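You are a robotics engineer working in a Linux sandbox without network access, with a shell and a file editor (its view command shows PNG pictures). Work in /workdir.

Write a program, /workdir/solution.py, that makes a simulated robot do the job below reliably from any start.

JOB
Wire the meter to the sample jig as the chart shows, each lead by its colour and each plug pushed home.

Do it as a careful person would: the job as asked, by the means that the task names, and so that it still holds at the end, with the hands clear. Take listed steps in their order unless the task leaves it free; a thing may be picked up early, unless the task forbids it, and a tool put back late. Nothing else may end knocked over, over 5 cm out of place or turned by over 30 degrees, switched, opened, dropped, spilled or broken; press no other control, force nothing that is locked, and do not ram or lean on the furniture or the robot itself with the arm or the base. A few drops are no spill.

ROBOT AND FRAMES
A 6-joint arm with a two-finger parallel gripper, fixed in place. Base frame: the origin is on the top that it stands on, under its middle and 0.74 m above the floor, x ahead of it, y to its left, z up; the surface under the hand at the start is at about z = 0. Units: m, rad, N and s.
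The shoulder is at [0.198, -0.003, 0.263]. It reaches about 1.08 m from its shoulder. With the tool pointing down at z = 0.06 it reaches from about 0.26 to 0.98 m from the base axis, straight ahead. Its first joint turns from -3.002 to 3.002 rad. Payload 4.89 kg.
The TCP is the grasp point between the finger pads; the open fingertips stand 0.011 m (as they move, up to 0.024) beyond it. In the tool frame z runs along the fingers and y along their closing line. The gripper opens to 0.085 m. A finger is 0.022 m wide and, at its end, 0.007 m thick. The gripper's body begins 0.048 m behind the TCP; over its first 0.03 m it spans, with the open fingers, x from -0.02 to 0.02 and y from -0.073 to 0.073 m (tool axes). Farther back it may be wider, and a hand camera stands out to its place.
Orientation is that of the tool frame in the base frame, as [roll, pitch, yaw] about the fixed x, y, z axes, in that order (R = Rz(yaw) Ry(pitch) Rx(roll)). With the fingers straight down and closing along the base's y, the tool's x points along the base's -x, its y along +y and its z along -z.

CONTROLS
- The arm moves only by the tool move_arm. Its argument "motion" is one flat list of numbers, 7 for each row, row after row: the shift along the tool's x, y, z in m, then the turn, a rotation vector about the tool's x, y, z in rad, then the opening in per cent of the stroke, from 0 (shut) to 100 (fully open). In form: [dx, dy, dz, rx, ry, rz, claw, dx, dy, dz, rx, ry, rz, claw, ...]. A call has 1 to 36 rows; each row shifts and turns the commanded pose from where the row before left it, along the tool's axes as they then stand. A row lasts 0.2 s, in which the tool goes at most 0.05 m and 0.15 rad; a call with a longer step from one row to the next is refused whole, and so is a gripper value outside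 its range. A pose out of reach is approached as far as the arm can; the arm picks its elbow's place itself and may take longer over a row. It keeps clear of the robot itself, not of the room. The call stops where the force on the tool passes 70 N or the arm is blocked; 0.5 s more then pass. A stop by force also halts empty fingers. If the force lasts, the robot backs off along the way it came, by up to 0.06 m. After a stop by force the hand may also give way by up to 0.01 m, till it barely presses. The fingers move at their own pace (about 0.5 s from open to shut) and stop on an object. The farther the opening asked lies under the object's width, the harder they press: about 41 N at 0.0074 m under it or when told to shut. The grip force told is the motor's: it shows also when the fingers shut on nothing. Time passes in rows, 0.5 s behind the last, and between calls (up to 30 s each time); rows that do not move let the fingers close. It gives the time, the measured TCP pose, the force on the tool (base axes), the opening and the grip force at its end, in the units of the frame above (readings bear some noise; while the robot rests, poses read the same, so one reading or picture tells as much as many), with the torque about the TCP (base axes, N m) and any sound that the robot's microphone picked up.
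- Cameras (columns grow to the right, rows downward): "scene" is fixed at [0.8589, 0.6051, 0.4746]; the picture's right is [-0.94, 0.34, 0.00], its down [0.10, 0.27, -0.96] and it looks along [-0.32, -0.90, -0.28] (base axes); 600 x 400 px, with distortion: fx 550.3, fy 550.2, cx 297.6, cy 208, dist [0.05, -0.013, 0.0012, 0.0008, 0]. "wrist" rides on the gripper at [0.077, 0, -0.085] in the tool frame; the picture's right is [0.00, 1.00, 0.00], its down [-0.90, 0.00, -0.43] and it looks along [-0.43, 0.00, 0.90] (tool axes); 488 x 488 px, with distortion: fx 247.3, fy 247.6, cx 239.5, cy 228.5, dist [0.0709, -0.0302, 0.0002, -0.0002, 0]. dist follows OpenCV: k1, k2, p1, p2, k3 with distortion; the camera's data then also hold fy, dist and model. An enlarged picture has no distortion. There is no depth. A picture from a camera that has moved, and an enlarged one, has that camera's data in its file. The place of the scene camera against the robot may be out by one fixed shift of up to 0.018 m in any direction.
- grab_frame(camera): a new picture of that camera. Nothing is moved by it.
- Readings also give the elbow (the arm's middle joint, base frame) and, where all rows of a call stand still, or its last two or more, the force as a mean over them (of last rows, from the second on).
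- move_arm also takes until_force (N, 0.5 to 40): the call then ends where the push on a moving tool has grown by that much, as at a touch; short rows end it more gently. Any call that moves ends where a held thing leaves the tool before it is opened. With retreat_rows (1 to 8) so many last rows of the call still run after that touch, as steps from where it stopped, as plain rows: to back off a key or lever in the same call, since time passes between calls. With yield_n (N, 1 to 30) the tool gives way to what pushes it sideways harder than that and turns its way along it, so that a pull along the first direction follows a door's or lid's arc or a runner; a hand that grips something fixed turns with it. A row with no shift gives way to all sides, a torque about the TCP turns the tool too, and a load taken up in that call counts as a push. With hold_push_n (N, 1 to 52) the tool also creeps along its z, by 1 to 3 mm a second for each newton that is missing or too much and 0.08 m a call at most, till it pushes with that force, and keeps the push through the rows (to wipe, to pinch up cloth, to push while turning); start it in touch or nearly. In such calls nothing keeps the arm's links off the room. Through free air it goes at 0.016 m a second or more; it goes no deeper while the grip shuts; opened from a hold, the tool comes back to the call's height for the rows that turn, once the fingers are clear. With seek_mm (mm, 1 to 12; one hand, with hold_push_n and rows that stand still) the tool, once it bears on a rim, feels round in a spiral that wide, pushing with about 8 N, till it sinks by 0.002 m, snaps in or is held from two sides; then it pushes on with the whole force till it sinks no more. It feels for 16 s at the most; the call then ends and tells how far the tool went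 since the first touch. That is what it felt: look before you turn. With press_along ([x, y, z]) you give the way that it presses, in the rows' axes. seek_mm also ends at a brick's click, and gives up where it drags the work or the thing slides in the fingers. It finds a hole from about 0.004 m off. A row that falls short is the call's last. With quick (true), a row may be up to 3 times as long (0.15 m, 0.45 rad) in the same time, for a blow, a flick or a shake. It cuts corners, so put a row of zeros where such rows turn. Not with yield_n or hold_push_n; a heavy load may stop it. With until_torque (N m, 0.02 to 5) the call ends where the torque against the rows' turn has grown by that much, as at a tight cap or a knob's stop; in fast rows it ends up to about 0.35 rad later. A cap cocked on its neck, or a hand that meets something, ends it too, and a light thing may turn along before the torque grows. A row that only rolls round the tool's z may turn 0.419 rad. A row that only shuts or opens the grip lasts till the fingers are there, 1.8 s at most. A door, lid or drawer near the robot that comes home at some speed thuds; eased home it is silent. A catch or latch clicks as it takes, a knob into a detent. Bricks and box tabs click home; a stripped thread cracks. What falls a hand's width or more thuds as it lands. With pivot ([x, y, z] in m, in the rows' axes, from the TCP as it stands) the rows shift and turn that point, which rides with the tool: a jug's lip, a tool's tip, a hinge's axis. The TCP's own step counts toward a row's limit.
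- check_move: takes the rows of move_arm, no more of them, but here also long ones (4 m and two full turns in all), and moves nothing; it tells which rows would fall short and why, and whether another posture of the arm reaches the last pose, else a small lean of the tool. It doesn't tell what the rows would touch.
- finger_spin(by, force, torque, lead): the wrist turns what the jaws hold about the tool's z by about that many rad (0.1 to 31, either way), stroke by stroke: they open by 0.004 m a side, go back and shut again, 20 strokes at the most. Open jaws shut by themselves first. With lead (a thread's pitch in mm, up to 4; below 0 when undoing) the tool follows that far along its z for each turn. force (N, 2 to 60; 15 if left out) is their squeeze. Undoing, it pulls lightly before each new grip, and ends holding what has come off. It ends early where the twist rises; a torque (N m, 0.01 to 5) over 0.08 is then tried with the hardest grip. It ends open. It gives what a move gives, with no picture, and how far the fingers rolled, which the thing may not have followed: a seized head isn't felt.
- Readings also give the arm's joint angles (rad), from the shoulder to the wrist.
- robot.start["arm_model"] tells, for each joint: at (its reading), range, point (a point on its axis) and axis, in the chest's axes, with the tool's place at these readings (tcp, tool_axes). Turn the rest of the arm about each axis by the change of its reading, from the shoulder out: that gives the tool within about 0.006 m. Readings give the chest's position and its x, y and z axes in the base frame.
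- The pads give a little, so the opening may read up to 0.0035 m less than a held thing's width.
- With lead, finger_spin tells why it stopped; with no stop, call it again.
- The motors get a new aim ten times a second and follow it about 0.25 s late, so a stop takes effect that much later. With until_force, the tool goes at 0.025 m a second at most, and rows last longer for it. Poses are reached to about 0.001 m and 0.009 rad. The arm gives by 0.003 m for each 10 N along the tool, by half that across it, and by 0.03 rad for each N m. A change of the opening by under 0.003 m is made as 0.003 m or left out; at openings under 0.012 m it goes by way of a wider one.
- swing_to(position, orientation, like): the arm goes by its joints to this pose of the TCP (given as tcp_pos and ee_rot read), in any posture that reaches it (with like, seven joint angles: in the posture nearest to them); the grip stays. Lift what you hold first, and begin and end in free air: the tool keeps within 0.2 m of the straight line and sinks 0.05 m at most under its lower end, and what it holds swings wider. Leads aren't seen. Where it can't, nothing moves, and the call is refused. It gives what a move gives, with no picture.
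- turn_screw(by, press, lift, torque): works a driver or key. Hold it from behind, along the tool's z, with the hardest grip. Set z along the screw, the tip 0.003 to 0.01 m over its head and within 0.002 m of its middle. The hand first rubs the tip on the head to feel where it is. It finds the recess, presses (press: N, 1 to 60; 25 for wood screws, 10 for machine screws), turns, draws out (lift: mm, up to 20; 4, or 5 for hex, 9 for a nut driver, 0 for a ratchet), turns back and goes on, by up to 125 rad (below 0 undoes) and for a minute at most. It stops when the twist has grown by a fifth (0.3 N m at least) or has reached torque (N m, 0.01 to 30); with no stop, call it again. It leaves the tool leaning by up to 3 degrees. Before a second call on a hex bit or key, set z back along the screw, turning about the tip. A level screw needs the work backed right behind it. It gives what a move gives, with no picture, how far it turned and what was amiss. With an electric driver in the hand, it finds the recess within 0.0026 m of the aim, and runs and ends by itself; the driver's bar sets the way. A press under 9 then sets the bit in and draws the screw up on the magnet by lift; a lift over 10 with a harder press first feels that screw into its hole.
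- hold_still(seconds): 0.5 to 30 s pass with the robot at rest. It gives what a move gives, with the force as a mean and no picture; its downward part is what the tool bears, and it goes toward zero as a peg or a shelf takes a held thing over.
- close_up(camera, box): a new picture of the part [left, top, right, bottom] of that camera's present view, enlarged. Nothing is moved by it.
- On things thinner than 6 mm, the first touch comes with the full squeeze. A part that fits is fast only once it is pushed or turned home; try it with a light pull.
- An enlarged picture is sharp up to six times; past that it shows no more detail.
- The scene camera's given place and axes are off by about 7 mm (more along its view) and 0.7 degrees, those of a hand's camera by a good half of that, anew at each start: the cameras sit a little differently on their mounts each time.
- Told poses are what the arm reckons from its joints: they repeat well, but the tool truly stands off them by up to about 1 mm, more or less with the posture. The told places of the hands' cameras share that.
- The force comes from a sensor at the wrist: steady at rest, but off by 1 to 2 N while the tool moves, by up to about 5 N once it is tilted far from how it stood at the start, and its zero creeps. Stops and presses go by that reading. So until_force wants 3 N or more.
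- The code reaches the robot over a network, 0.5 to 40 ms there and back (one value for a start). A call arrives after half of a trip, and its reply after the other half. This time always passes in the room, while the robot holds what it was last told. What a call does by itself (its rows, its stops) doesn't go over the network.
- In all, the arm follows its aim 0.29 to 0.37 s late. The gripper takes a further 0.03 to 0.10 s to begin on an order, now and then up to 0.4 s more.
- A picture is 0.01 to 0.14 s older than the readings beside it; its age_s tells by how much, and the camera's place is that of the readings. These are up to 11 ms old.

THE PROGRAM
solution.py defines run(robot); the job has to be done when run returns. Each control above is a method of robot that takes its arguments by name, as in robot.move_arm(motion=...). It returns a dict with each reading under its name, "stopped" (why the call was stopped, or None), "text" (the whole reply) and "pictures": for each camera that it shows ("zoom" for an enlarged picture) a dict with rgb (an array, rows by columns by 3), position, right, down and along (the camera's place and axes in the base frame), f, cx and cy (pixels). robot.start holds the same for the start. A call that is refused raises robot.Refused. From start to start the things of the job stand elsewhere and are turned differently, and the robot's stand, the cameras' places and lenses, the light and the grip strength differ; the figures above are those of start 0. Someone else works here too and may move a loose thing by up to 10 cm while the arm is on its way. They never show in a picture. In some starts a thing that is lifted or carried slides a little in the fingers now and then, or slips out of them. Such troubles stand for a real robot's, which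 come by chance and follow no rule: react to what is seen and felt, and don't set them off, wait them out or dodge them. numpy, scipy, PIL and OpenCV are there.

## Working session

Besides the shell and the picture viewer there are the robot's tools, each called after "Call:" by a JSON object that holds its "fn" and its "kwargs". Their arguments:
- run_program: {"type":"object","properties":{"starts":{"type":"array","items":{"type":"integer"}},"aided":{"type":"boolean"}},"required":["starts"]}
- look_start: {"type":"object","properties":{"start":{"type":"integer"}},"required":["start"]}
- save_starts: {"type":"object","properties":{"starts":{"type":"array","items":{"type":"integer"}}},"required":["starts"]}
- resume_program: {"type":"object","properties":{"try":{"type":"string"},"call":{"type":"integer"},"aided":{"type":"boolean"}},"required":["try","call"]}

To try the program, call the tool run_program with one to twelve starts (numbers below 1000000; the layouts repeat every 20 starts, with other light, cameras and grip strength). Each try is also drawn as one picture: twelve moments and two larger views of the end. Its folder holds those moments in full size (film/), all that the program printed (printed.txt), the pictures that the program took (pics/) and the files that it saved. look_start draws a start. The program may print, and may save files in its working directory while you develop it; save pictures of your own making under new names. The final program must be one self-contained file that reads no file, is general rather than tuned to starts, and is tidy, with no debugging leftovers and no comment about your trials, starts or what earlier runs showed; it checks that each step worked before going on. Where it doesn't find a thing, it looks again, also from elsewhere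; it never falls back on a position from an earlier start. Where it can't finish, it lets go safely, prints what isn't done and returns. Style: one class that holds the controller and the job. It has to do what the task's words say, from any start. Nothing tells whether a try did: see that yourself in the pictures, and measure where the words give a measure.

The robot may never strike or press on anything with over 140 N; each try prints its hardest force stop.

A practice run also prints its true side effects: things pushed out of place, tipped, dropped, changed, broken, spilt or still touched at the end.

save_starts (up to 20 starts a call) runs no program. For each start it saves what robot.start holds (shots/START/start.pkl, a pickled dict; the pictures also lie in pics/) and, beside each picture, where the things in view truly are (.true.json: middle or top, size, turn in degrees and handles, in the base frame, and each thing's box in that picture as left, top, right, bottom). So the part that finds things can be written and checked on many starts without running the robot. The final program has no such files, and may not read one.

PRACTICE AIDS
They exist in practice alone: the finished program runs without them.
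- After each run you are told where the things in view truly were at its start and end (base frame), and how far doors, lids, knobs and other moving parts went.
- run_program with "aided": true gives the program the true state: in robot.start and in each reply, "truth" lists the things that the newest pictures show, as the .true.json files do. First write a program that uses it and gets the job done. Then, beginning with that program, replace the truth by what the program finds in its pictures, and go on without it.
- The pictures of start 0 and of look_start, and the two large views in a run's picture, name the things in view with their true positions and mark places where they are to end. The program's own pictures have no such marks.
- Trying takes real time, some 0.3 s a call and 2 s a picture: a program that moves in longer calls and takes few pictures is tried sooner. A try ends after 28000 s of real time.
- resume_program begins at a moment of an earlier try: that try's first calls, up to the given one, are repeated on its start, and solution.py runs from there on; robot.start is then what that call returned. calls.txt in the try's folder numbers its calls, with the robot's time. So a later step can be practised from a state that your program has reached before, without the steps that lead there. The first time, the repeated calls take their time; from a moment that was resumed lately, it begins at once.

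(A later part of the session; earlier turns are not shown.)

Call:
{"fn": "run_program", "kwargs": {"starts": [9,5,13,17]}}

```text
start 9: the program ran to its end; ended at 244 s after 177 calls; force stops 0; side effects: none; picture: runs/011_start9/film.png
truly, at the start (base frame, m): red lead middle [0.548, -0.559, 0.003]; red plug middle [0.558, -0.827, 0.007], turned -7.0 degrees; red plug middle [0.539, -0.292, 0.007], turned -133.0 degrees; yellow lead middle [0.528, -0.488, 0.003]; yellow plug middle [0.527, -0.756, 0.006], turned -1.0 degrees; yellow plug middle [0.527, -0.22, 0.006], turned -179.0 degrees; blue lead middle [0.466, -0.565, 0.003]; blue plug middle [0.467, -0.833, 0.006], turned 0.0 degrees; blue plug middle [0.464, -0.297, 0.006], turned -179.0 degrees; black lead middle [0.436, -0.457, 0.003]; black plug middle [0.436, -0.725, 0.007], turned -173.0 degrees; black plug middle [0.436, -0.189, 0.007], turned -177.0 degrees; green lead middle [0.41, -0.556, 0.003]; green plug middle [0.414, -0.824, 0.007], turned -176.0 degrees; green plug middle [0.405, -0.288, 0.007], turned -38.0 degrees; wiring chart middle [0.011, -0.489, 0.133], turned 99.0 degrees
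truly, at the end (base frame, m): red lead middle [0.548, -0.559, 0.003]; red plug middle [0.558, -0.827, 0.007], turned -17.0 degrees; red plug middle [0.539, -0.292, 0.007], turned -133.0 degrees; yellow lead middle [0.359, -0.548, 0.063]; yellow plug middle [0.33, -0.695, 0.062], turned -147.0 degrees; yellow plug middle [0.33, -0.395, 0.062], turned 10.0 degrees; blue lead middle [0.36, -0.481, 0.085]; blue plug middle [0.33, -0.65, 0.062], turned 171.0 degrees; blue plug middle [0.33, -0.305, 0.062], turned -16.0 degrees; black lead middle [0.436, -0.457, 0.003]; black plug middle [0.436, -0.725, 0.007], turned -173.0 degrees; black plug middle [0.436, -0.189, 0.007], turned -174.0 degrees; green lead middle [0.41, -0.556, 0.003]; green plug middle [0.414, -0.824, 0.007], turned -175.0 degrees; green plug middle [0.405, -0.288, 0.007], turned -135.0 degrees; wiring chart middle [0.011, -0.489, 0.133], turned 99.0 degrees
seated 4 real 469 {'red': 0, 'yellow': 0, 'blue': 0, 'green': 0, 'black': 0}

start 5: the program ran to its end; ended at 215 s after 148 calls; force stops 0; side effects: none; picture: runs/011_start5/film.png
truly, at the start (base frame, m): red lead middle [0.517, -0.543, 0.003]; red plug middle [0.524, -0.811, 0.007], turned -1.0 degrees; red plug middle [0.51, -0.275, 0.007], turned -169.0 degrees; yellow lead middle [0.554, -0.509, 0.003]; yellow plug middle [0.555, -0.777, 0.006], turned 0.0 degrees; yellow plug middle [0.553, -0.241, 0.006], turned -179.0 degrees; blue lead middle [0.536, -0.415, 0.003]; blue plug middle [0.583, -0.675, 0.006], turned 25.0 degrees; blue plug middle [0.528, -0.148, 0.007], turned -179.0 degrees; black lead middle [0.489, -0.423, 0.003]; black plug middle [0.486, -0.691, 0.007], turned -173.0 degrees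; black plug middle [0.492, -0.155, 0.007], turned -177.0 degrees; green lead middle [0.456, -0.512, 0.003]; green plug middle [0.427, -0.778, 0.007], turned 168.0 degrees; green plug middle [0.473, -0.244, 0.007], turned -19.0 degrees; wiring chart middle [0.066, -0.542, 0.133], turned 92.0 degrees
truly, at the end (base frame, m): red lead middle [0.431, -0.507, 0.058]; red plug middle [0.38, -0.69, 0.062], turned -174.0 degrees; red plug middle [0.521, -0.273, 0.007], turned -10.0 degrees; yellow lead middle [0.554, -0.509, 0.003]; yellow plug middle [0.555, -0.777, 0.006], turned 0.0 degrees; yellow plug middle [0.553, -0.241, 0.006], turned -179.0 degrees; blue lead middle [0.536, -0.415, 0.003]; blue plug middle [0.583, -0.675, 0.006], turned 25.0 degrees; blue plug middle [0.528, -0.148, 0.007], turned -179.0 degrees; black lead middle [0.326, -0.378, 0.142]; black plug middle [0.38, -0.555, 0.062], turned 179.0 degrees; black plug middle [0.38, -0.21, 0.062], turned -58.0 degrees; green lead middle [0.455, -0.512, 0.003]; green plug middle [0.427, -0.778, 0.007], turned 170.0 degrees; green plug middle [0.473, -0.244, 0.007], turned -168.0 degrees; wiring chart middle [0.066, -0.542, 0.133], turned 92.0 degrees
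seated 3 real 376 {'red': 0, 'yellow': 0, 'blue': 0, 'green': 0, 'black': 0}

start 13: the program ran to its end; ended at 135 s after 97 calls; force stops 0; side effects: none; picture: runs/011_start13/film.png
truly, at the start (base frame, m): red lead middle [0.518, -0.498, 0.003]; red plug middle [0.523, -0.766, 0.007], turned -7.0 degrees; red plug middle [0.513, -0.23, 0.007], turned -114.0 degrees; yellow lead middle [0.485, -0.412, 0.003]; yellow plug middle [0.492, -0.68, 0.006], turned 1.0 degrees; yellow plug middle [0.477, -0.144, 0.006], turned -178.0 degrees; blue lead middle [0.435, -0.413, 0.003]; blue plug middle [0.433, -0.681, 0.006], turned -1.0 degrees; blue plug middle [0.435, -0.145, 0.006], turned -180.0 degrees; black lead middle [0.374, -0.506, 0.003]; black plug middle [0.363, -0.774, 0.007], turned -176.0 degrees; black plug middle [0.386, -0.239, 0.007], turned -180.0 degrees; green lead middle [0.35, -0.431, 0.003]; green plug middle [0.331, -0.699, 0.007], turned 179.0 degrees; green plug middle [0.367, -0.164, 0.007], turned -43.0 degrees; wiring chart middle [0.013, -0.493, 0.133], turned 95.0 degrees
truly, at the end (base frame, m): red lead middle [0.518, -0.498, 0.003]; red plug middle [0.523, -0.766, 0.007], turned -7.0 degrees; red plug middle [0.513, -0.23, 0.007], turned -114.0 degrees; yellow lead middle [0.485, -0.412, 0.003]; yellow plug middle [0.492, -0.68, 0.006], turned 1.0 degrees; yellow plug middle [0.477, -0.144, 0.006], turned -178.0 degrees; blue lead middle [0.435, -0.413, 0.003]; blue plug middle [0.433, -0.681, 0.006], turned -1.0 degrees; blue plug middle [0.435, -0.145, 0.006], turned -180.0 degrees; black lead middle [0.321, -0.483, 0.056]; black plug middle [0.28, -0.505, 0.062], turned -178.0 degrees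; black plug middle [0.367, -0.278, 0.007], turned 180.0 degrees; green lead middle [0.35, -0.431, 0.003]; green plug middle [0.367, -0.164, 0.007], turned -177.0 degrees
seated 1 real 199 {'red': 0, 'yellow': 0, 'blue': 0, 'green': 0, 'black': 2}

start 17: the program ran to its end; ended at 248 s after 177 calls; force stops 0; side effects: none; picture: runs/011_start17/film.png
truly, at the start (base frame, m): red lead middle [0.607, -0.478, 0.003]; red plug middle [0.615, -0.746, 0.007], turned -7.0 degrees; red plug middle [0.599, -0.21, 0.007], turned -114.0 degrees; yellow lead middle [0.553, -0.276, 0.003]; yellow plug middle [0.549, -0.544, 0.006], turned -1.0 degrees; yellow plug middle [0.555, -0.008, 0.006], turned 180.0 degrees; blue lead middle [0.518, -0.462, 0.003]; blue plug middle [0.504, -0.729, 0.006], turned -3.0 degrees; blue plug middle [0.531, -0.194, 0.006], turned 178.0 degrees; black lead middle [0.454, -0.427, 0.003]; black plug middle [0.412, -0.692, 0.006], turned -18.0 degrees; black plug middle [0.489, -0.162, 0.006], turned 171.0 degrees; green lead middle [0.48, -0.33, 0.003]; green plug middle [0.446, -0.596, 0.007], turned -180.0 degrees; green plug middle [0.515, -0.064, 0.007], turned -154.0 degrees; wiring chart middle [0.024, -0.435, 0.133], turned 86.0 degrees
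truly, at the end (base frame, m): red lead middle [0.607, -0.478, 0.003]; red plug middle [0.615, -0.746, 0.007], turned -9.0 degrees; red plug middle [0.599, -0.21, 0.007], turned -138.0 degrees; yellow lead middle [0.4, -0.394, 0.063]; yellow plug middle [0.38, -0.545, 0.062], turned 177.0 degrees; yellow plug middle [0.38, -0.245, 0.062], turned 10.0 degrees; blue lead middle [0.343, -0.345, 0.096]; blue plug middle [0.38, -0.5, 0.062], turned 179.0 degrees; blue plug middle [0.38, -0.155, 0.062], turned 126.0 degrees; black lead middle [0.454, -0.428, 0.003]; black plug middle [0.413, -0.692, 0.007], turned -39.0 degrees; black plug middle [0.489, -0.162, 0.007], turned 174.0 degrees; green lead middle [0.48, -0.33, 0.003]; green plug middle [0.446, -0.596, 0.007], turned 180.0 degrees; green plug middle [0.515, -0.064, 0.007], turned -168.0 degrees
seated 4 real 456 {'red': 0, 'yellow': 0, 'blue': 0, 'green': 0, 'black': 0}
```

```bash
cd /workdir && cat build.sh && wc -l src/* dev/*.py && cat src/a_head.py src/b_hand.py src/b_plug.py
```

```text
#!/bin/bash
cd /workdir; cat src/[a-z]_*.py > solution.py
if [ "$1" != final ]; then cat dev/debug.py $2 >> solution.py; fi
python -m py_compile solution.py && wc -l solution.py
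  162 src/a_head.py
   33 src/b_hand.py
  116 src/b_plug.py
   94 src/c_arm.py
  196 src/d_move.py
  195 src/e_find.py
  193 src/f_grip.py
  169 src/g_job.py
   58 dev/base.py
   32 dev/collect.py
   78 dev/debug.py
   13 dev/e1.py
   14 dev/e2.py
   23 dev/e3.py
    7 dev/e4.py
    8 dev/ed.py
   22 dev/geo.py
   25 dev/kin.py
   38 dev/lib.py
    1 dev/lim.py
   10 dev/mo.py
   13 dev/mont.py
   66 dev/rings.py
    8 dev/st.py
    6 dev/t1.py
   40 dev/t2.py
   12 dev/t3.py
   29 dev/t4.py
   19 dev/t5.py
   29 dev/t6.py
    9 dev/t7.py
    9 dev/t8.py
 1727 total
"""Wires a meter to a sample jig with five banana leads, as the chart behind them shows."""

from collections import namedtuple

import cv2
import numpy as np
from scipy import ndimage
from scipy.optimize import least_squares, linear_sum_assignment
from scipy.spatial.transform import Rotation

UP = np.array([0.0, 0.0, 1.0])
STROKE = 0.085

# The two instruments: each has a row of five ringed sockets on a level panel.
PITCH = 0.045
RING_RADIUS = 0.009
PANEL_HEIGHT = 0.0484
CASE_HALF_LENGTH = 0.1225
CASE_FRONT = 0.045  # from the row of sockets
CASE_BACK = -0.145
CLAMP_HEIGHT = 0.09


def unit(vector):
    vector = np.asarray(vector, float)
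    return vector / np.maximum(np.linalg.norm(vector, axis=-1, keepdims=True), 1e-12)


def norm(vector):
    return np.linalg.norm(vector, axis=-1)


def wrap(angle):
    return (angle + np.pi) % (2 * np.pi) - np.pi


def heading(vector):
    return np.arctan2(vector[..., 1], vector[..., 0])


def level(angle):
    """The level unit vector with this heading."""
    return np.stack([np.cos(angle), np.sin(angle), np.zeros_like(angle, dtype=float)], -1)


def dot(a, b):
    return np.sum(a * b, axis=-1)


def turned(vector, axis, angle):
    """The vector turned about a unit axis."""
    angle = np.asarray(angle)[..., None]
    along = axis * dot(axis, vector)[..., None]
    return along + (vector - along) * np.cos(angle) + np.cross(axis, vector) * np.sin(angle)


def angle_about(a, b, axis):
    """The turn about a unit axis that takes a to b."""
    return np.arctan2(dot(np.cross(a, b), axis), dot(a, b) - dot(a, axis) * dot(b, axis))


def attitude(yaw, tilt):
    """Tool axes with the camera's side toward yaw and the fingers swung that way by tilt."""
    yaw, tilt = np.broadcast_arrays(np.asarray(yaw, float), np.asarray(tilt, float))
    ahead, sin, cos = level(yaw), np.sin(tilt)[..., None], np.cos(tilt)[..., None]
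    x, z = cos * ahead + sin * UP, sin * ahead - cos * UP
    return np.stack([x, np.cross(z, x), z], -1)


def project(picture, points):
    """Pixel places of points given in the base frame."""
    local = (np.asarray(points, float) - picture["position"]) @ camera_axes(picture).T
    depth = np.maximum(local[..., 2], 1e-6)
    x, y = local[..., 0] / depth, local[..., 1] / depth
    k1, k2, p1, p2, k3 = picture.get("dist", np.zeros(5))
    r2 = np.minimum(x * x + y * y, 2.3)
    gain = 1 + r2 * (k1 + r2 * (k2 + r2 * k3))
    x, y = (x * gain + 2 * p1 * x * y + p2 * (r2 + 2 * x * x),
            y * gain + 2 * p2 * x * y + p1 * (r2 + 2 * y * y))
    return np.stack([picture["cx"] + picture["f"] * x,
                     picture["cy"] + picture.get("fy", picture["f"]) * y], -1)


def camera_axes(picture):
    return np.array([picture["right"], picture["down"], picture["along"]])


def remounted(picture, tool_axes, error):
    """The picture with its camera shifted and turned on the hand by error (six numbers)."""
    turn = Rotation.from_rotvec(tool_axes @ error[3:]).as_matrix()
    right, down, along = camera_axes(picture) @ turn.T
    return dict(picture, position=picture["position"] + tool_axes @ error[:3],
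                right=right, down=down, along=along)


def read_pixels(image, pixels):
    """Values of an image on a two-dimensional array of pixel places; zero outside it."""
    pixels = np.clip(pixels, -1e4, 1e4).astype(np.float32)
    return cv2.remap(image, pixels[..., 0], pixels[..., 1], cv2.INTER_LINEAR)


def in_view(picture, points, margin=0):
    pixels = project(picture, points)
    size = np.array(picture["rgb"].shape[1::-1])
    return np.all((pixels >= margin) & (pixels <= size - 1 - margin), axis=-1)


def plane_grid(origin, first, second, first_span, second_span, step):
    """Points of a plane, laid out as an image: rows along first, columns along second."""
    rows, columns = (np.arange(*span, step) for span in (first_span, second_span))
    return origin + rows[:, None, None] * first + columns[None, :, None] * second


def find_rings(picture, centre, reach, height):
    """Places of the socket rings that a picture shows round a centre."""
    span = (-reach, reach)
    grid = plane_grid(np.array([centre[0], centre[1], height]), *np.eye(3)[:2], span, span, 0.001)
    grey = read_pixels(picture["rgb"], project(picture, grid)).min(axis=2).astype(np.float32)
    radius = np.hypot(*np.mgrid[-16:17, -16:17]) * 0.001
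    ring = ((radius < RING_RADIUS) - 0.6 * (radius < 0.0033)).astype(np.float32)
    match = cv2.matchTemplate(grey, cv2.GaussianBlur(ring, (0, 0), 1.2), cv2.TM_CCOEFF_NORMED)
    match = np.pad(match, 16)
    return grid[(match == ndimage.maximum_filter(match, 15)) & (match > 0.85)]


def fit_ring(picture, centre):
    """The exact middle of the ring near centre, at that height; None if it isn't clearly seen."""
    centre = np.array(centre, float)
    grey = picture["rgb"].astype(np.float32).min(axis=2)
    spokes = level(np.linspace(0, 2 * np.pi, 72, endpoint=False))
    radii = np.arange(0.005, 0.014, 0.0001)
    design = np.c_[spokes[:, :2], np.ones(len(spokes))]
    for _ in range(4):
        points = centre + spokes[:, None] * radii[:, None]
        profile = read_pixels(grey, project(picture, points))
        bright, dark = np.percentile(profile[:, :10], 60), np.median(profile[:, -10:])
        if bright < 1.5 * dark + 10:
            return None
        share = np.clip(2 * (profile - dark) / (bright - dark) - 0.5, 0, 1)
        edge = radii[0] + share.sum(axis=1) * 0.0001
        weight = in_view(picture, points).all(axis=1) * (np.abs(edge - RING_RADIUS) < 0.0035) * 1.0
        usable = weight.copy()
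        for _ in range(6):
            fit = np.linalg.lstsq(design * weight[:, None], edge * weight, rcond=None)[0]
            miss = edge - design @ fit
            weight = usable / (1 + (miss / 0.0002) ** 2)
        centre[:2] += fit[:2]
    good = np.mean(usable * (np.abs(miss) < 0.0003)) > 0.7 and abs(fit[2] - RING_RADIUS) < 0.0008
    return centre if good else None


def find_rows(rings):
    """Full rows of five evenly spaced sockets among the rings."""
    rows = []
    for i, first in enumerate(rings):
        for last in rings[:i]:
            if abs(norm(last - first) - 4 * PITCH) < 0.4 * PITCH:
                row = np.linspace(first, last, 5)
                if norm(row[:, None] - rings).min(axis=1).max() < 0.004:
                    rows.append(row)
    return rows


# The hand, in tool axes.
CAMERA_PLACE = np.array([0.077, 0.0, -0.085])
SIGHT = unit([-0.17, 0.0, 1.0])  # a line of sight that passes clear of the fingers
FINGER_END = 0.024
FINGER_HALF_WIDTH = 0.011
FINGER_THICKNESS = 0.0075
ROBOT_STAND = np.array([[[-0.2, -0.2, -1], [0.22, 0.2, 0.11]]])
TRAVEL_GAP = 0.06
VIEW_GAP = 0.03


def hand_spheres(opening):
    """Spheres (x, y, z, radius) that cover the hand at a small opening."""
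    pad = opening / 2
    half = [(x, pad + 0.0035, 0.020, 0.004) for x in (-0.0075, 0.0075)]
    half += [(x, pad + 0.007, z, 0.007) for x in (-0.005, 0.005) for z in (0.012, 0.002, -0.009)]
    for share in np.linspace(0, 1, 5):
        y, z = pad + 0.024 + share * (0.033 - pad), -0.027 - 0.042 * share
        half += [(x, y, z, 0.008) for x in (-0.006, 0.006)]
    half += [(x, 0.012, z, 0.011) for x in (-0.009, 0.009) for z in (-0.028, -0.048, -0.068)]
    half += [(0, 0.026, -0.085, 0.018), (-0.042, 0.008, -0.092, 0.013), (-0.042, 0.008, -0.112, 0.013)]
    spheres = half + [(x, -y, z, r) for x, y, z, r in half]
    spheres += [(0, 0, z, 0.041) for z in (-0.125, -0.16, -0.2)]
    spheres += [(0.079, 0, -0.099, 0.021), (0.053, 0, -0.115, 0.011), (0, 0, -0.255, 0.055)]
    return np.array(spheres)


def box_distance(points, boxes):
    """Distance of points from the nearest of some boxes, each given as (low corner, high corner)."""
    over = np.maximum(boxes[:, 0] - points[..., None, :], points[..., None, :] - boxes[:, 1])
    return (norm(np.maximum(over, 0)) + np.minimum(over.max(axis=-1), 0)).min(axis=-1)



# A plug: a brass pin, a round body and a short sleeve from which the cord leaves.
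PIN_LENGTH = 0.016
BODY_LENGTH = 0.030
BODY_RADIUS = 0.0065
CORD_RADIUS = 0.002
GRIP_DEPTH = 0.0235  # how far behind the body's face the fingers' lower corners take it
LEAD_SPAN = 0.43  # a loose plug farther than this from the other's socket gets drawn along

# A lead's hue and how far it may be out, in degrees, and its least saturation.
HUES = {"red": (-3, 14, 0.3), "yellow": (54, 18, 0.33), "blue": (222, 16, 0.41), "green": (138, 28, 0.24)}
COLOURS = [*HUES, "black"]


def ramp(value, middle, width):
    return np.clip((value - middle) / width + 0.5, 0, 1)


def colour_shares(rgb, white):
    """For each colour of lead, how surely each pixel has it; white is the bench top's colour."""
    smooth = cv2.GaussianBlur((rgb / white).astype(np.float32), (0, 0), 0.6)
    hue, saturation, value = cv2.split(cv2.cvtColor(smooth, cv2.COLOR_RGB2HSV))
    value /= np.percentile(value[saturation <= max(0.1, np.percentile(saturation, 10))], 80)
    shares = {}
    for colour, (own, leeway, least) in HUES.items():
        near = ramp(np.abs((hue - own + 180) % 360 - 180), leeway, -6)
        shares[colour] = near * ramp(saturation, least, 0.16) * ramp(saturation * value, 0.09, 0.06)
    shares["black"] = ramp(value, 0.54, -0.4) * ramp(saturation * value, 0.09, -0.06)
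    return shares


def narrow_parts(share):
    """What stands out of a millimetre map as narrow things: no shadows, no wide surfaces."""
    shade = cv2.morphologyEx(share, cv2.MORPH_OPEN, np.ones((23, 23)))
    return np.minimum(1.2 * (share - shade) / np.maximum(1 - shade, 0.4), 1)


def outline(faces, axes, eye, grow, sides=True):
    """Points round the outline of plug bodies as seen from an eye, grown by a margin."""
    faces, axes = faces[..., None, :], axes[..., None, :]
    sight = unit(faces - axes * BODY_LENGTH / 2 - eye)
    side = unit(np.cross(axes, sight))
    ahead = unit(axes - sight * dot(axes, sight)[..., None])
    bulge = np.cross(side, axes)
    bulge = bulge * np.sign(dot(bulge, ahead))[..., None]
    slant = np.abs(dot(axes, sight))[..., None]
    depths = (np.linspace(0.1, 0.9, 7) if sides else np.array([0.95]))[:, None] * BODY_LENGTH
    parts = [faces - depths * axes + way * (BODY_RADIUS + grow) * side for way in (-1, 1)]
    for way, depth, angles in ((1, 0, [-1.0, -0.75, -0.5, 0.5, 0.75, 1.0]),
                               (-1, BODY_LENGTH, [-1.1, -0.85, 0.85, 1.1])):
        sin, cos = np.sin(angles)[:, None], np.cos(angles)[:, None]
        parts.append(faces - depth * axes + BODY_RADIUS * (sin * side + way * cos * bulge)
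                     + grow * unit(slant * sin * side + way * cos * ahead))
    return np.concatenate(parts, axis=-2)


def read_share(picture, share, points):
    pixels = project(picture, points)
    return ndimage.map_coordinates(share, [pixels[..., 1], pixels[..., 0]], order=1)


def fit_plug(pictures, colour, face, axis, spread, sides=True):
    """Fits a plug's outline to pictures; gives its face's middle, its pin's way and the match.

    spread holds how far the first guess may be out: three shifts and three turns, as rows.
    """
    def posed(change):
        motion = change @ spread
        new_axis = Rotation.from_rotvec(motion[3:]).apply(axis)
        return face + motion[:3] + (new_axis - axis) * BODY_LENGTH / 2, new_axis

    def misfit(change):
        pose = posed(change)
        return np.concatenate([0.05 * change] + [
            read_share(picture, share, outline(*pose, picture["position"], way * blur, sides)) - (way < 0)
            for picture, share in zip(pictures, shares) for way in (-1, 1)])

    change = np.zeros(len(spread))
    for blur in (0.003, 0.0015, 0.0007):
        shares = [cv2.GaussianBlur(picture["shares"][colour], (0, 0),
                                   0.7 * blur * picture["f"] / norm(face - picture["position"]))
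                  for picture in pictures]
        change = least_squares(misfit, change, max_nfev=25, xtol=1e-3, ftol=1e-3).x
    return *posed(change), 1 - 2 * np.abs(misfit(change)[len(spread):]).mean()


def find_plugs(share, brass):
    """Plugs in a millimetre map of one colour, best first: (match, body's middle, pin's way)."""
    def patch(along, across):
        return np.array([(a, b) for a in along for b in across])

    def read(image, offsets, pool=np.mean):
        places = middle + offsets[:, :1] * ways[:, None] + offsets[:, 1:] * sides[:, None]
        return pool(ndimage.map_coordinates(image, places.transpose(2, 0, 1), order=1), axis=1)

    ways = level(np.arange(72) * np.pi / 36)[:, :2]
    sides = ways[:, ::-1] * [1, -1]
    body = patch(range(-12, 13, 3), [-4.5, -2, 0, 2, 4.5])
    flanks, corners = patch(range(-12, 13, 3), [-9, 9]), patch([-18, 18], [-6.2, 6.2])
    pin, sleeve = patch([19, 22, 25], [0]), patch([-17, -19, -21], [-2.5, 0, 2.5])
    cord = [patch([distance], range(-8, 9, 2)) for distance in (-35, -42)]
    core, broad = (cv2.GaussianBlur(share, (0, 0), size) for size in (3.5, 12))
    brass = ndimage.maximum_filter(brass, 3)
    found = []
    for middle in np.argwhere((core > 0.45) & (core > 1.25 * broad))[::5]:
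        shape = read(share, body) - 0.6 * read(share, flanks) - 0.4 * read(share, corners)
        if shape.max() > 0.3:
            trail = (read(share, sleeve) + sum(read(share, cut, np.max) for cut in cord) / 2) / 2
            match = 0.65 * shape + 0.2 * read(brass, pin) + 0.15 * trail
            found.append((match.max(), middle, ways[match.argmax()]))
    plugs = []
    for plug in sorted(found, key=lambda plug: -plug[0]):
        if plug[0] > 0.5 and all(norm(plug[1] - other[1]) > 30 for other in plugs):
            plugs.append(plug)
    return plugs
```

```bash
cd /workdir && cat src/c_arm.py src/d_move.py
```

```text
Plug = namedtuple("Plug", "colour face axis")
Grip = namedtuple("Grip", "cost place axes opening up")


class Trouble(Exception):
    """A step that didn't work out."""


class Wiring:
    """The arm's controller and the wiring job."""

    def __init__(self, robot):
        self.robot = robot
        self.reading = robot.start
        self.opening = float(np.clip(robot.start["gripper_width"], 0, STROKE))
        self.aim = self.measured()
        self.read_arm_model(robot.start)
        self.lens = robot.start["pictures"]["wrist"]
        self.mount_error = np.zeros(6)
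        self.sag = np.zeros(3)
        self.white = np.full(3, 190.0)
        self.heard = ""
        self.origin, self.bench = np.zeros(3), np.eye(3)
        self.sockets = None
        self.table_edge = None
        self.cells = self.cell_places = self.maps = self.seen_from = None
        self.plugs = {}
        self.wanted = {}
        self.seated = set()
        self.setbacks = dict.fromkeys(COLOURS, 0)

    # ------------------------------------------------------------------ kinematics

    def read_arm_model(self, start):
        model = start["arm_model"]
        joints = norm(np.array(model["axis"])) > 0.5
        chest = np.array(start["chest axes"])
        offset = self.aim[0] - np.array(model["tcp"]) @ chest
        self.home = self.aim
        self.home_angles = np.array(model["at"])[joints]
        self.limits = np.array(model["range"])[joints]
        self.joint_points = np.array(model["point"])[joints] @ chest + offset
        self.joint_axes = unit(np.array(model["axis"])[joints] @ chest)

    def forward(self, angles):
        """TCP places, tool axes and points on the joints' axes for rows of joint angles."""
        turns = np.atleast_2d(angles) - self.home_angles
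        rotation, shift = np.tile(np.eye(3), (len(turns), 1, 1)), np.zeros((len(turns), 3))
        points = []
        for point, axis, turn in zip(self.joint_points, self.joint_axes, turns.T):
            points.append(rotation @ point + shift)
            rotation = rotation @ Rotation.from_rotvec(turn[:, None] * axis).as_matrix()
            shift = points[-1] - rotation @ point
        return rotation @ self.home[0] + shift, rotation @ self.home[1], np.stack(points, 1)

    def inverse(self, places, axes):
        """Joint angles for tool poses, in the posture of the start; NaN where out of reach."""
        places, axes = np.reshape(places, (-1, 3)), np.reshape(axes, (-1, 3, 3))
        p, a = self.joint_points, self.joint_axes
        normal = a[1]
        wrist_home = p[5] + a[5] * dot(p[4] - p[5], a[5])
        wrist = places + axes @ (self.home[1].T @ (wrist_home - self.home[0])) - p[0]
        with np.errstate(invalid="ignore"):
            side = np.sign(np.cross(wrist_home - p[0], normal)[2])
            swivel = np.arccos(dot(wrist_home - p[0], normal) / norm(wrist[:, :2]))
            base = wrap(heading(wrist) + side * swivel - heading(normal))
            wrist, x, z = (turned(vector, UP, -base) for vector in (
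                wrist, axes @ (self.home[1].T @ a[4]), axes @ (self.home[1].T @ a[5])))
            link = np.sign(dot(a[4], np.cross(normal, a[5]))) * unit(np.cross(normal, z))
            span = wrist + p[0] + link * dot(p[4] - wrist_home, a[4]) - p[1]
            upper, lower, length = (norm(np.cross(vector, normal))
                                    for vector in (p[2] - p[1], p[3] - p[2], span))
            bend_home = angle_about(p[2] - p[1], p[3] - p[2], normal)
            bend = np.sign(bend_home) * np.arccos(
                (length ** 2 - upper ** 2 - lower ** 2) / (2 * upper * lower))
        lift = angle_about(p[2] - p[1], span, normal) - np.arctan2(
            lower * np.sin(bend), upper + lower * np.cos(bend))
        pitch = angle_about(a[4], link, normal)
        turns = np.stack([base * a[0, 2], lift, (bend - bend_home) * dot(a[2], normal),
                          (pitch - lift - bend + bend_home) * dot(a[3], normal),
                          angle_about(turned(a[5], normal, pitch), z, link),
                          angle_about(link, x, z)], 1)
        middle = self.limits.mean(axis=1)
        return middle + wrap(self.home_angles + turns - middle)

    def slack(self, angles):
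        """How far each row of joint angles is from a limit, a stretched arm or a straight wrist."""
        room = np.minimum(angles - self.limits[:, 0], self.limits[:, 1] - angles)
        room[:, 2] = np.minimum(room[:, 2], angles[:, 2] - self.limits[2, 0] - 0.25)
        room[:, 4] = np.minimum(room[:, 4], np.abs(angles[:, 4]) - 0.3)
        return np.nan_to_num(room.min(axis=1), nan=-1.0)

    def on_bench(self, points):
        """Points as (along the row of sockets, toward the front, above the bench top)."""
        return (points - self.origin) @ self.bench.T

    def spot(self, along, front, height=0.0):
        return self.origin + np.stack(np.broadcast_arrays(along, front, height), -1) @ self.bench

    def cases(self):
        """The two instruments as boxes on the bench."""
        return np.array([[[middle - CASE_HALF_LENGTH, CASE_BACK, -1],
                          [middle + CASE_HALF_LENGTH, CASE_FRONT, PANEL_HEIGHT]]
                         for middle in self.on_bench(self.sockets[[2, 7]])[:, 0]])

    def obstacles(self):
        """Boxes that the arm keeps out of: instruments, clamps, seated plugs and the chart's place."""
        if self.sockets is None:
            return np.array([[[-2, -2, -1], [2, 2, 0.28]]])
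        cases, sockets = self.cases(), self.on_bench(self.sockets)
        boxes = [*cases, [[cases[1, 0, 0], -0.13, -1], [cases[1, 1, 0], -0.06, CLAMP_HEIGHT]],
                 [[-0.4, -0.6, -1], [0.4, -0.15, 0.12]], [[-0.4, -0.6, -1], [0.4, -0.21, 0.28]]]
        boxes += [sockets[k] + [[-0.006, -0.006, -1], [0.006, 0.006, 0.035]] for k in self.seated]
        return np.array(boxes)

    def clearance(self, angles, opening=0.02):
        """The least gap between the arm, at each row of joint angles, and the fixed things."""
        places, axes, joints = self.forward(np.nan_to_num(angles))
        hand = hand_spheres(opening)
        forearm_end = joints[:, 3] - 0.025 * unit(joints[:, 4] - joints[:, 3])
        links = [joints[:, 3] + share * (joints[:, 4] - joints[:, 3]) for share in (-0.3, 0.1, 0.55, 1)]
        links += [forearm_end + share * (joints[:, 2] - forearm_end) for share in (0.2, 0.4)]
        points = np.concatenate([places[:, None] + hand[:, :3] @ axes.transpose(0, 2, 1),
                                 np.stack(links, 1)], 1)
        radii = np.r_[hand[:, 3], np.full(len(links), 0.05)]
        gap = np.minimum(box_distance(self.on_bench(points), self.obstacles()),
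                         box_distance(points, ROBOT_STAND)) - radii
        above_table = points[..., 2] - radii - self.origin[2]
        above_table[:, :len(hand)][:, hand[:, 2] > -0.02] = np.inf
        return np.minimum(gap, above_table).min(axis=1)

    def workable(self, places, axes, margin=0.003, opening=0.02):
        """Which of these tool poses the arm can take without touching a fixed thing."""
        angles = self.inverse(places, axes)
        good = self.slack(angles) > 0.04
        if good.any():
            good[good] = self.clearance(angles[good], opening) > margin
        return good

    # ------------------------------------------------------------------ motion

    def measured(self):
        return (np.array(self.reading["tcp_pos"], float),
                Rotation.from_euler("xyz", self.reading["ee_rot"]).as_matrix())

    def follow(self, places, axes, **options):
        """Takes the tool through these poses, a row for each; tells why it stopped early, if so."""
        for first in range(0, len(places), 36):
            motion = []
            for place, frame in zip(places[first:first + 36], axes[first:first + 36]):
                motion += [*(self.aim[1].T @ (place - self.aim[0])),
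                           *Rotation.from_matrix(self.aim[1].T @ frame).as_rotvec(),
                           100 * self.opening / STROKE]
                self.aim = place, frame
            self.reading = self.robot.move_arm(motion=[float(x) for x in motion], **options)
            self.heard += self.reading["text"] if "heard" in self.reading["text"] else ""
            if self.reading["stopped"] or "out of reach" in self.reading["text"]:
                self.aim = self.measured()
                return self.reading["stopped"] or "out of reach"
        return None

    def glide(self, place, axes=None, step=0.02, **options):
        """Moves the tool along a straight line, by at most step in each row."""
        start, frame = self.aim
        turn = Rotation.from_matrix(frame.T @ (frame if axes is None else axes)).as_rotvec()
        rows = int(max(norm(place - start) / step, norm(turn) / 0.1)) + 1
        share = np.arange(1, rows + 1)[:, None] / rows
        return self.follow(start + share * (place - start),
                           frame @ Rotation.from_rotvec(share * turn).as_matrix(), **options)

    def rest(self, rows=1):
        """Lets the arm and the fingers come to rest, and takes the pose reached as the aim."""
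        self.follow([self.aim[0]] * rows, [self.aim[1]] * rows)
        self.aim = self.measured()

    def set_opening(self, opening):
        self.opening = opening
        self.rest()

    def joint_path(self, poses, speed=1.0):
        """Joint angles, a row for each step, from the present pose through these poses."""
        keys = self.inverse([pose[0] for pose in [self.aim] + poses],
                            [pose[1] for pose in [self.aim] + poses])
        if np.isnan(keys).any():
            return None
        fine = np.concatenate([np.linspace(a, b, 24, endpoint=False)
                               for a, b in zip(keys, keys[1:])] + [keys[-1:]])
        places, axes, _ = self.forward(fine)
        turns = Rotation.from_matrix(axes[:-1].transpose(0, 2, 1) @ axes[1:]).magnitude()
        effort = np.maximum(norm(np.diff(places, axis=0)) / 0.045, turns / 0.135) / speed
        done = np.r_[0, np.cumsum(effort + 1e-9)]
        pace = np.ones(int(done[-1]) + 3)
        pace[[0, -1]] = 0.4
        marks = np.cumsum(pace) * done[-1] / pace.sum()
        return np.stack([np.interp(marks, done, column) for column in fine.T], 1)

    def run_path(self, angles):
        places, axes, _ = self.forward(angles)
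        return self.follow(places, axes)

    def travel(self, place, axes):
        """Goes to a pose over the top of whatever stands in the way."""
        best = None
        for height in (0.0, 0.2, 0.26, 0.33, 0.42):
            vias = [self.raised(pose, height) for pose in (self.aim, (place, axes))]
            angles = self.joint_path(vias + [(place, axes)])
            if angles is None:
                continue
            gaps = self.clearance(angles)
            tips = self.forward(angles)[0]
            away = np.minimum(norm(tips - self.aim[0]), norm(tips - place))
            need = np.minimum(min(gaps[0], gaps[-1], 0.02) - 0.005 + 0.6 * away, TRAVEL_GAP)
            shortfall = np.max(need - gaps)
            if best is None or shortfall < best[0]:
                best = shortfall, angles, gaps.min()
            if shortfall <= 0:
                break
        if best is None or (best[0] > 0 and best[2] < 0):
            raise Trouble("there is no free way for the arm")
        if self.run_path(best[1]):
            raise Trouble("the arm was stopped on its way")

    def raised(self, pose, height):
        """The pose lifted to a height, and drawn in toward the base as far as reach demands."""
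        place, axes = pose
        lifted = np.array([place[0], place[1], max(place[2], height)])
        inward = unit((self.joint_points[0] - place) * [1, 1, 0])
        options = lifted + np.arange(0, 0.2, 0.02)[:, None] * inward
        good = self.slack(self.inverse(options, [axes] * len(options))) > -0.1
        return (options[good.argmax()] if good.any() and height > place[2] else place), axes

    # ------------------------------------------------------------------ looking

    def snapshot(self, points=None):
        """A wrist picture, enlarged round the points if some are given."""
        axes = self.measured()[1]
        if points is None:
            picture = self.robot.grab_frame(camera="wrist")["pictures"]["wrist"]
        else:
            size = np.array(self.lens["rgb"].shape[1::-1])
            pixels = project(self.expected_view(), points)
            half = np.clip(np.ptp(pixels, axis=0).max() / 2, size.min() / 12, size.min() / 2)
            middle = np.clip((pixels.min(axis=0) + pixels.max(axis=0)) / 2, half, size - half)
            box = [float(x) for x in np.r_[middle - half, middle + half]]
            picture = self.robot.close_up(camera="wrist", box=box)["pictures"]["zoom"]
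        picture = remounted(picture, axes, self.mount_error)
        self.sag = picture["position"] - self.expected_view()["position"]
        return picture

    def hand(self):
        """The tool's pose by the last picture's reckoning, which differs a little with the posture."""
        place, axes = self.measured()
        return place + self.sag, axes

    def close_look(self, centre, reach):
        """An enlarged picture of what lies round a point, with the shares of the leads' colours."""
        picture = self.snapshot(centre + reach * np.vstack([self.bench[:2], -self.bench[:2]]))
        return dict(picture, shares=colour_shares(picture["rgb"], self.white))

    def expected_view(self):
        """The wrist camera's data for the present pose."""
        place, axes = self.measured()
        turn = axes @ self.home[1].T
        right, down, along = camera_axes(self.lens) @ turn.T
        view = dict(self.lens, position=place + turn @ (self.lens["position"] - self.home[0]),
                    right=right, down=down, along=along)
        return remounted(view, axes, self.mount_error)

    def view_from(self, target, distance, direction, yaw=None):
        """Brings the wrist camera to look at a target from about this direction and distance."""
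        yaws, tilts = (grid.ravel() for grid in np.meshgrid(
            np.arange(32) * np.pi / 16, np.arange(-0.6, 1.0, 0.1)))
        axes = attitude(yaws, tilts)
        sights = axes @ SIGHT
        for reach in distance * np.array([1.0, 1.25, 1.55]):
            places = target - reach * sights - axes @ CAMERA_PLACE
            cost = 4 * norm(sights + unit(direction))
            cost += 0.1 * norm(self.inverse(places, axes) - self.inverse(*self.aim))
            if yaw is not None:
                cost += np.abs(wrap(yaws - yaw))
            good = self.workable(places, axes, VIEW_GAP)
            if good.any() and cost[good].min() < 2.5:
                best = np.flatnonzero(good)[cost[good].argmin()]
                self.travel(places[best], axes[best])
                self.rest()
                return True
        return False
```

```bash
cd /workdir && cat src/e_find.py
```

```text
    # ------------------------------------------------------------------ the instruments

    def find_instruments(self):
        """Finds both rows of sockets, which of them is the jig's, and which way they face."""
        self.glide(np.r_[self.aim[0][:2], max(self.aim[0][2], 0.42)], step=0.04)
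        start = self.aim[0]
        rows = find_rows(find_rings(self.robot.start["pictures"]["scene"], start, 0.9, PANEL_HEIGHT))
        targets = [np.mean(rows, axis=(0, 1))] if rows else []
        targets += [0.6 * level(heading(start) + turn) for turn in (0, 0.6, -0.6, 1.2, -1.2, 1.8, -1.8)]
        for target in targets:
            for yaw in (None, heading(target), heading(target) + np.pi / 2):
                if not self.view_from(target, 0.46, UP, yaw):
                    continue
                picture = self.snapshot()
                rows = find_rows(find_rings(picture, target, 0.6, PANEL_HEIGHT))
                if len(rows) == 2:
                    return self.tell_apart(picture, rows)
                if not rows:
                    break
                target = np.mean(rows, axis=(0, 1))
        raise Trouble("the meter and the jig weren't found")

    def tell_apart(self, picture, rows):
        """The jig's blue case lies behind its sockets; the other row is the meter's."""
        across = unit(np.cross(rows[0][4] - rows[0][0], UP))
        blueness = {}
        for k, row in enumerate(rows):
            for way in (-1, 1):
                points = row - way * across * np.array([0.055, 0.09, 0.125])[:, None, None]
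                colour = read_pixels(picture["rgb"], project(picture, points)) + 20.0
                blueness[k, way] = np.percentile(colour[..., 2] / colour[..., 0], 70)
        jig, way = max(blueness, key=blueness.get)
        along = np.cross(UP, way * across)
        self.set_sockets(np.vstack([row[np.argsort(row @ along)] for row in (rows[1 - jig], rows[jig])]))

    def set_sockets(self, sockets):
        along = unit(sockets[4] - sockets[0] + sockets[9] - sockets[5])
        self.sockets = sockets
        self.origin = sockets.mean(axis=0) - PANEL_HEIGHT * UP
        self.bench = np.array([along, np.cross(along, UP), UP])

    def calibrate(self):
        """Measures the sockets and the wrist camera's seat together, from views all round."""
        sightings = []
        for socket, distance, lean, turn in ((7, 0.3, 0.2, 0.0), (7, 0.2, 0.1, -1.4), (7, 0.21, 1.0, 0.2),
                                             (2, 0.21, 1.0, 0.5), (2, 0.2, 0.1, 1.4), (2, 0.3, -0.2, 0.0)):
            if not self.view_from(self.sockets[socket], distance, UP + lean * self.bench[1],
                                  heading(-self.bench[1]) + turn):
                continue
            picture, axes = self.snapshot(), self.measured()[1]
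            numbers, pixels = self.sight_sockets(picture)
            if len(numbers) >= 3:
                sightings.append((picture, axes, self.mount_error, numbers, pixels))
                self.adjust(sightings)
        seen = np.concatenate([[]] + [sighting[3] for sighting in sightings])
        if len(sightings) < 4 or not (seen < 5).any() or not (seen >= 5).any():
            raise Trouble("the sockets couldn't be measured")

    def sight_sockets(self, picture):
        """The numbers of the sockets that a picture shows clearly, and their pixel places."""
        rings = find_rings(picture, self.origin, 0.35, self.sockets[0, 2])
        expected = self.sockets.copy()
        for row in find_rows(rings):
            shifts = row[2] - self.sockets[[2, 7]]
            expected = self.sockets + shifts[norm(shifts).argmin()]
        numbers, pixels = [], []
        for ring in rings:
            distances = norm(expected - ring)
            middle = fit_ring(picture, ring) if distances.min() < 0.015 else None
            if middle is not None:
                numbers.append(distances.argmin())
                pixels.append(project(picture, middle))
        return np.array(numbers), np.array(pixels)

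    def adjust(self, sightings):
        """Fits the camera's seat and two straight rows of sockets to all sightings."""
        def rows(x):
            steps = PITCH * np.arange(-2, 3)[:, None] * level(x[5])
            return np.vstack([[x[0], x[1], x[4]] + steps, [x[2], x[3], x[4]] + steps])

        def misfit(x):
            sockets, plays = rows(x[6:12]), x[12:].reshape(-1, 6)
            terms = [x[:6] / np.repeat([0.004, 0.007], 3), (x[6:12] - first) / 0.02,
                     (plays / np.repeat([0.0004, 0.0008], 3)).ravel()]
            for (picture, axes, known, numbers, pixels), play in zip(sightings, plays):
                view = remounted(picture, axes, x[:6] + play - known)
                scale = norm(sockets[numbers] - view["position"])[:, None] / view["f"]
                terms.append(((project(view, sockets[numbers]) - pixels) * scale / 0.0001).ravel())
            return np.concatenate(terms)

        first = np.r_[self.sockets[2, :2], self.sockets[7], heading(self.bench[0])]
        x = least_squares(misfit, np.r_[self.mount_error, first, np.zeros(6 * len(sightings))],
                          x_scale=0.001, max_nfev=20).x
        self.mount_error = x[:6]
        self.set_sockets(rows(x[6:12]))

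    def read_chart(self):
        self.wanted = {"red": (0, 5), "yellow": (1, 6), "blue": (2, 8), "black": (3, 9), "green": (4, 7)}

    # ------------------------------------------------------------------ the leads

    def study_bench(self):
        """Takes the bench top's colour and its front edge, and lays out the map's cells."""
        if not self.view_from(self.spot(0, 0.2), 0.4, UP, heading(-self.bench[1])):
            raise Trouble("the bench can't be viewed")
        picture = self.snapshot()
        strip = plane_grid(self.origin, self.bench[1], self.bench[0], (0.08, 0.33), (-0.3, 0.3), 0.001)
        colours = read_pixels(picture["rgb"], project(picture, strip)) + 1.0
        self.white = np.median(colours[:100], axis=(0, 1))
        ratio = colours / self.white
        bare = (np.ptp(ratio, axis=2) < 0.06 * ratio.mean(axis=2)) & (ratio.mean(axis=2) > 0.6)
        self.table_edge = 0.08 + 0.001 * np.cumsum(bare.mean(axis=1) - 0.25).argmax()
        self.cells = plane_grid(self.origin, self.bench[1], self.bench[0],
                                (CASE_BACK, self.table_edge + 0.025), (-0.58, 0.58), 0.001)
        self.cells[..., 2] = self.ground(self.cells) + 2 * CORD_RADIUS
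        self.cell_places = self.on_bench(self.cells)

    def ground(self, points):
        """The height of the bench top, or of an instrument's, under each point."""
        on_case = box_distance(self.on_bench(points) * [1, 1, 0], self.cases()) < 0
        return self.origin[2] + PANEL_HEIGHT * on_case

    def map_pixels(self, points):
        return 1000 * (self.on_bench(points) - self.cell_places[0, 0])[..., :2]

    def survey(self, places=(-0.3, 0.0, 0.3), lean=0.0):
        """Maps the leads from above and finds their loose plugs."""
        self.maps = {name: np.zeros(self.cells.shape[:2], np.float32) for name in COLOURS + ["dark"]}
        self.seen_from = np.full(self.cells.shape[:2], np.inf)
        for along in sorted(places, reverse=bool(self.on_bench(self.aim[0])[0] > 0)):
            target = self.spot(along, 0.1)
            if self.view_from(target, 0.45, UP + lean * self.bench[1], heading(-self.bench[1])):
                self.add_to_map(self.close_look(target, 0.23))
        self.plugs = {colour: self.loose_plugs(colour) for colour in self.wanted}

    def add_to_map(self, picture):
        """Enters what a picture shows better than the earlier ones did."""
        coarse = np.argwhere(in_view(picture, self.cells[::10, ::10]))
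        if not len(coarse):
            return
        part = tuple(slice(max(low - 10, 0), high + 10)
                     for low, high in zip(10 * coarse.min(axis=0), 10 * coarse.max(axis=0)))
        cells = self.cells[part]
        rays = cells - picture["position"]
        local = rays @ self.aim[1]
        at_case_top = cells + rays * (self.sockets[0, 2] - cells[..., 2:]) / rays[..., 2:]
        clear = (local[..., 0] > -0.56 * local[..., 2]) & (self.ground(at_case_top) < cells[..., 2])
        better = clear & in_view(picture, cells, 2) & (norm(rays) < self.seen_from[part])
        self.seen_from[part][better] = norm(rays)[better]
        pixels = project(picture, cells)
        for colour, share in picture["shares"].items():
            self.maps["dark" if colour == "black" else colour][part][better] = read_pixels(share, pixels)[better]
        panel = (self.cell_places[..., 2] > PANEL_HEIGHT) & (self.cell_places[..., 1] > -0.05)
        self.maps["black"] = narrow_parts(np.where(panel | np.isinf(self.seen_from), 1, self.maps["dark"]))

    def open_sockets(self, colour):
        return [k for k in self.wanted[colour] if k not in self.seated]

    def loose_plugs(self, colour):
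        """The plugs of a lead that are still to go in, from left to right."""
        missing = len(self.open_sockets(colour))
        if not missing:
            return []
        plugs = []
        for _, cell, way in find_plugs(self.maps[colour], self.maps["yellow"]):
            middle = self.cells[tuple(cell)] + (BODY_RADIUS - 2 * CORD_RADIUS) * UP
            axis = way[0] * self.bench[1] + way[1] * self.bench[0]
            if all(norm(middle - self.sockets[k]) > 0.035 for k in self.wanted[colour] if k in self.seated):
                plugs.append(Plug(colour, middle + axis * BODY_LENGTH / 2, axis))
        return sorted(plugs[:missing], key=lambda plug: self.on_bench(plug.face)[0])

    def covered(self, colour):
        """Whether something lies across a lead: that parts its two plugs on the map."""
        pieces = ndimage.label(self.maps[colour] > 0.3, np.ones((3, 3)))[0]
        middles = [self.map_pixels(plug.face - plug.axis * BODY_LENGTH / 2) for plug in self.plugs[colour]]
        return len({pieces[round(row), round(column)] for column, row in middles}) > 1

    def measure(self, plug):
        """A loose plug's exact pose, from two close looks; None if it isn't there."""
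        middle = plug.face - plug.axis * BODY_LENGTH / 2
        side = np.cross(plug.axis, UP)
        side *= np.sign(dot(side, self.bench[1]) + 1e-9)
        pictures = []
        for lean in (0.05, 0.7):
            if self.view_from(middle, 0.24, UP + lean * side, heading(-side)):
                pictures.append(self.close_look(middle, 0.06))
                if len(pictures) == 1:
                    self.add_to_map(pictures[0])
        if not pictures:
            return None
        lift = 0.004 if len(pictures) > 1 else 0.0002
        spread = np.diag([0.006, 0.006, lift, 30 * lift, 30 * lift, 0.25])
        face, axis, match = fit_plug(pictures, plug.colour, plug.face, plug.axis, spread)
        return Plug(plug.colour, face, axis) if match > 0.25 else None
```

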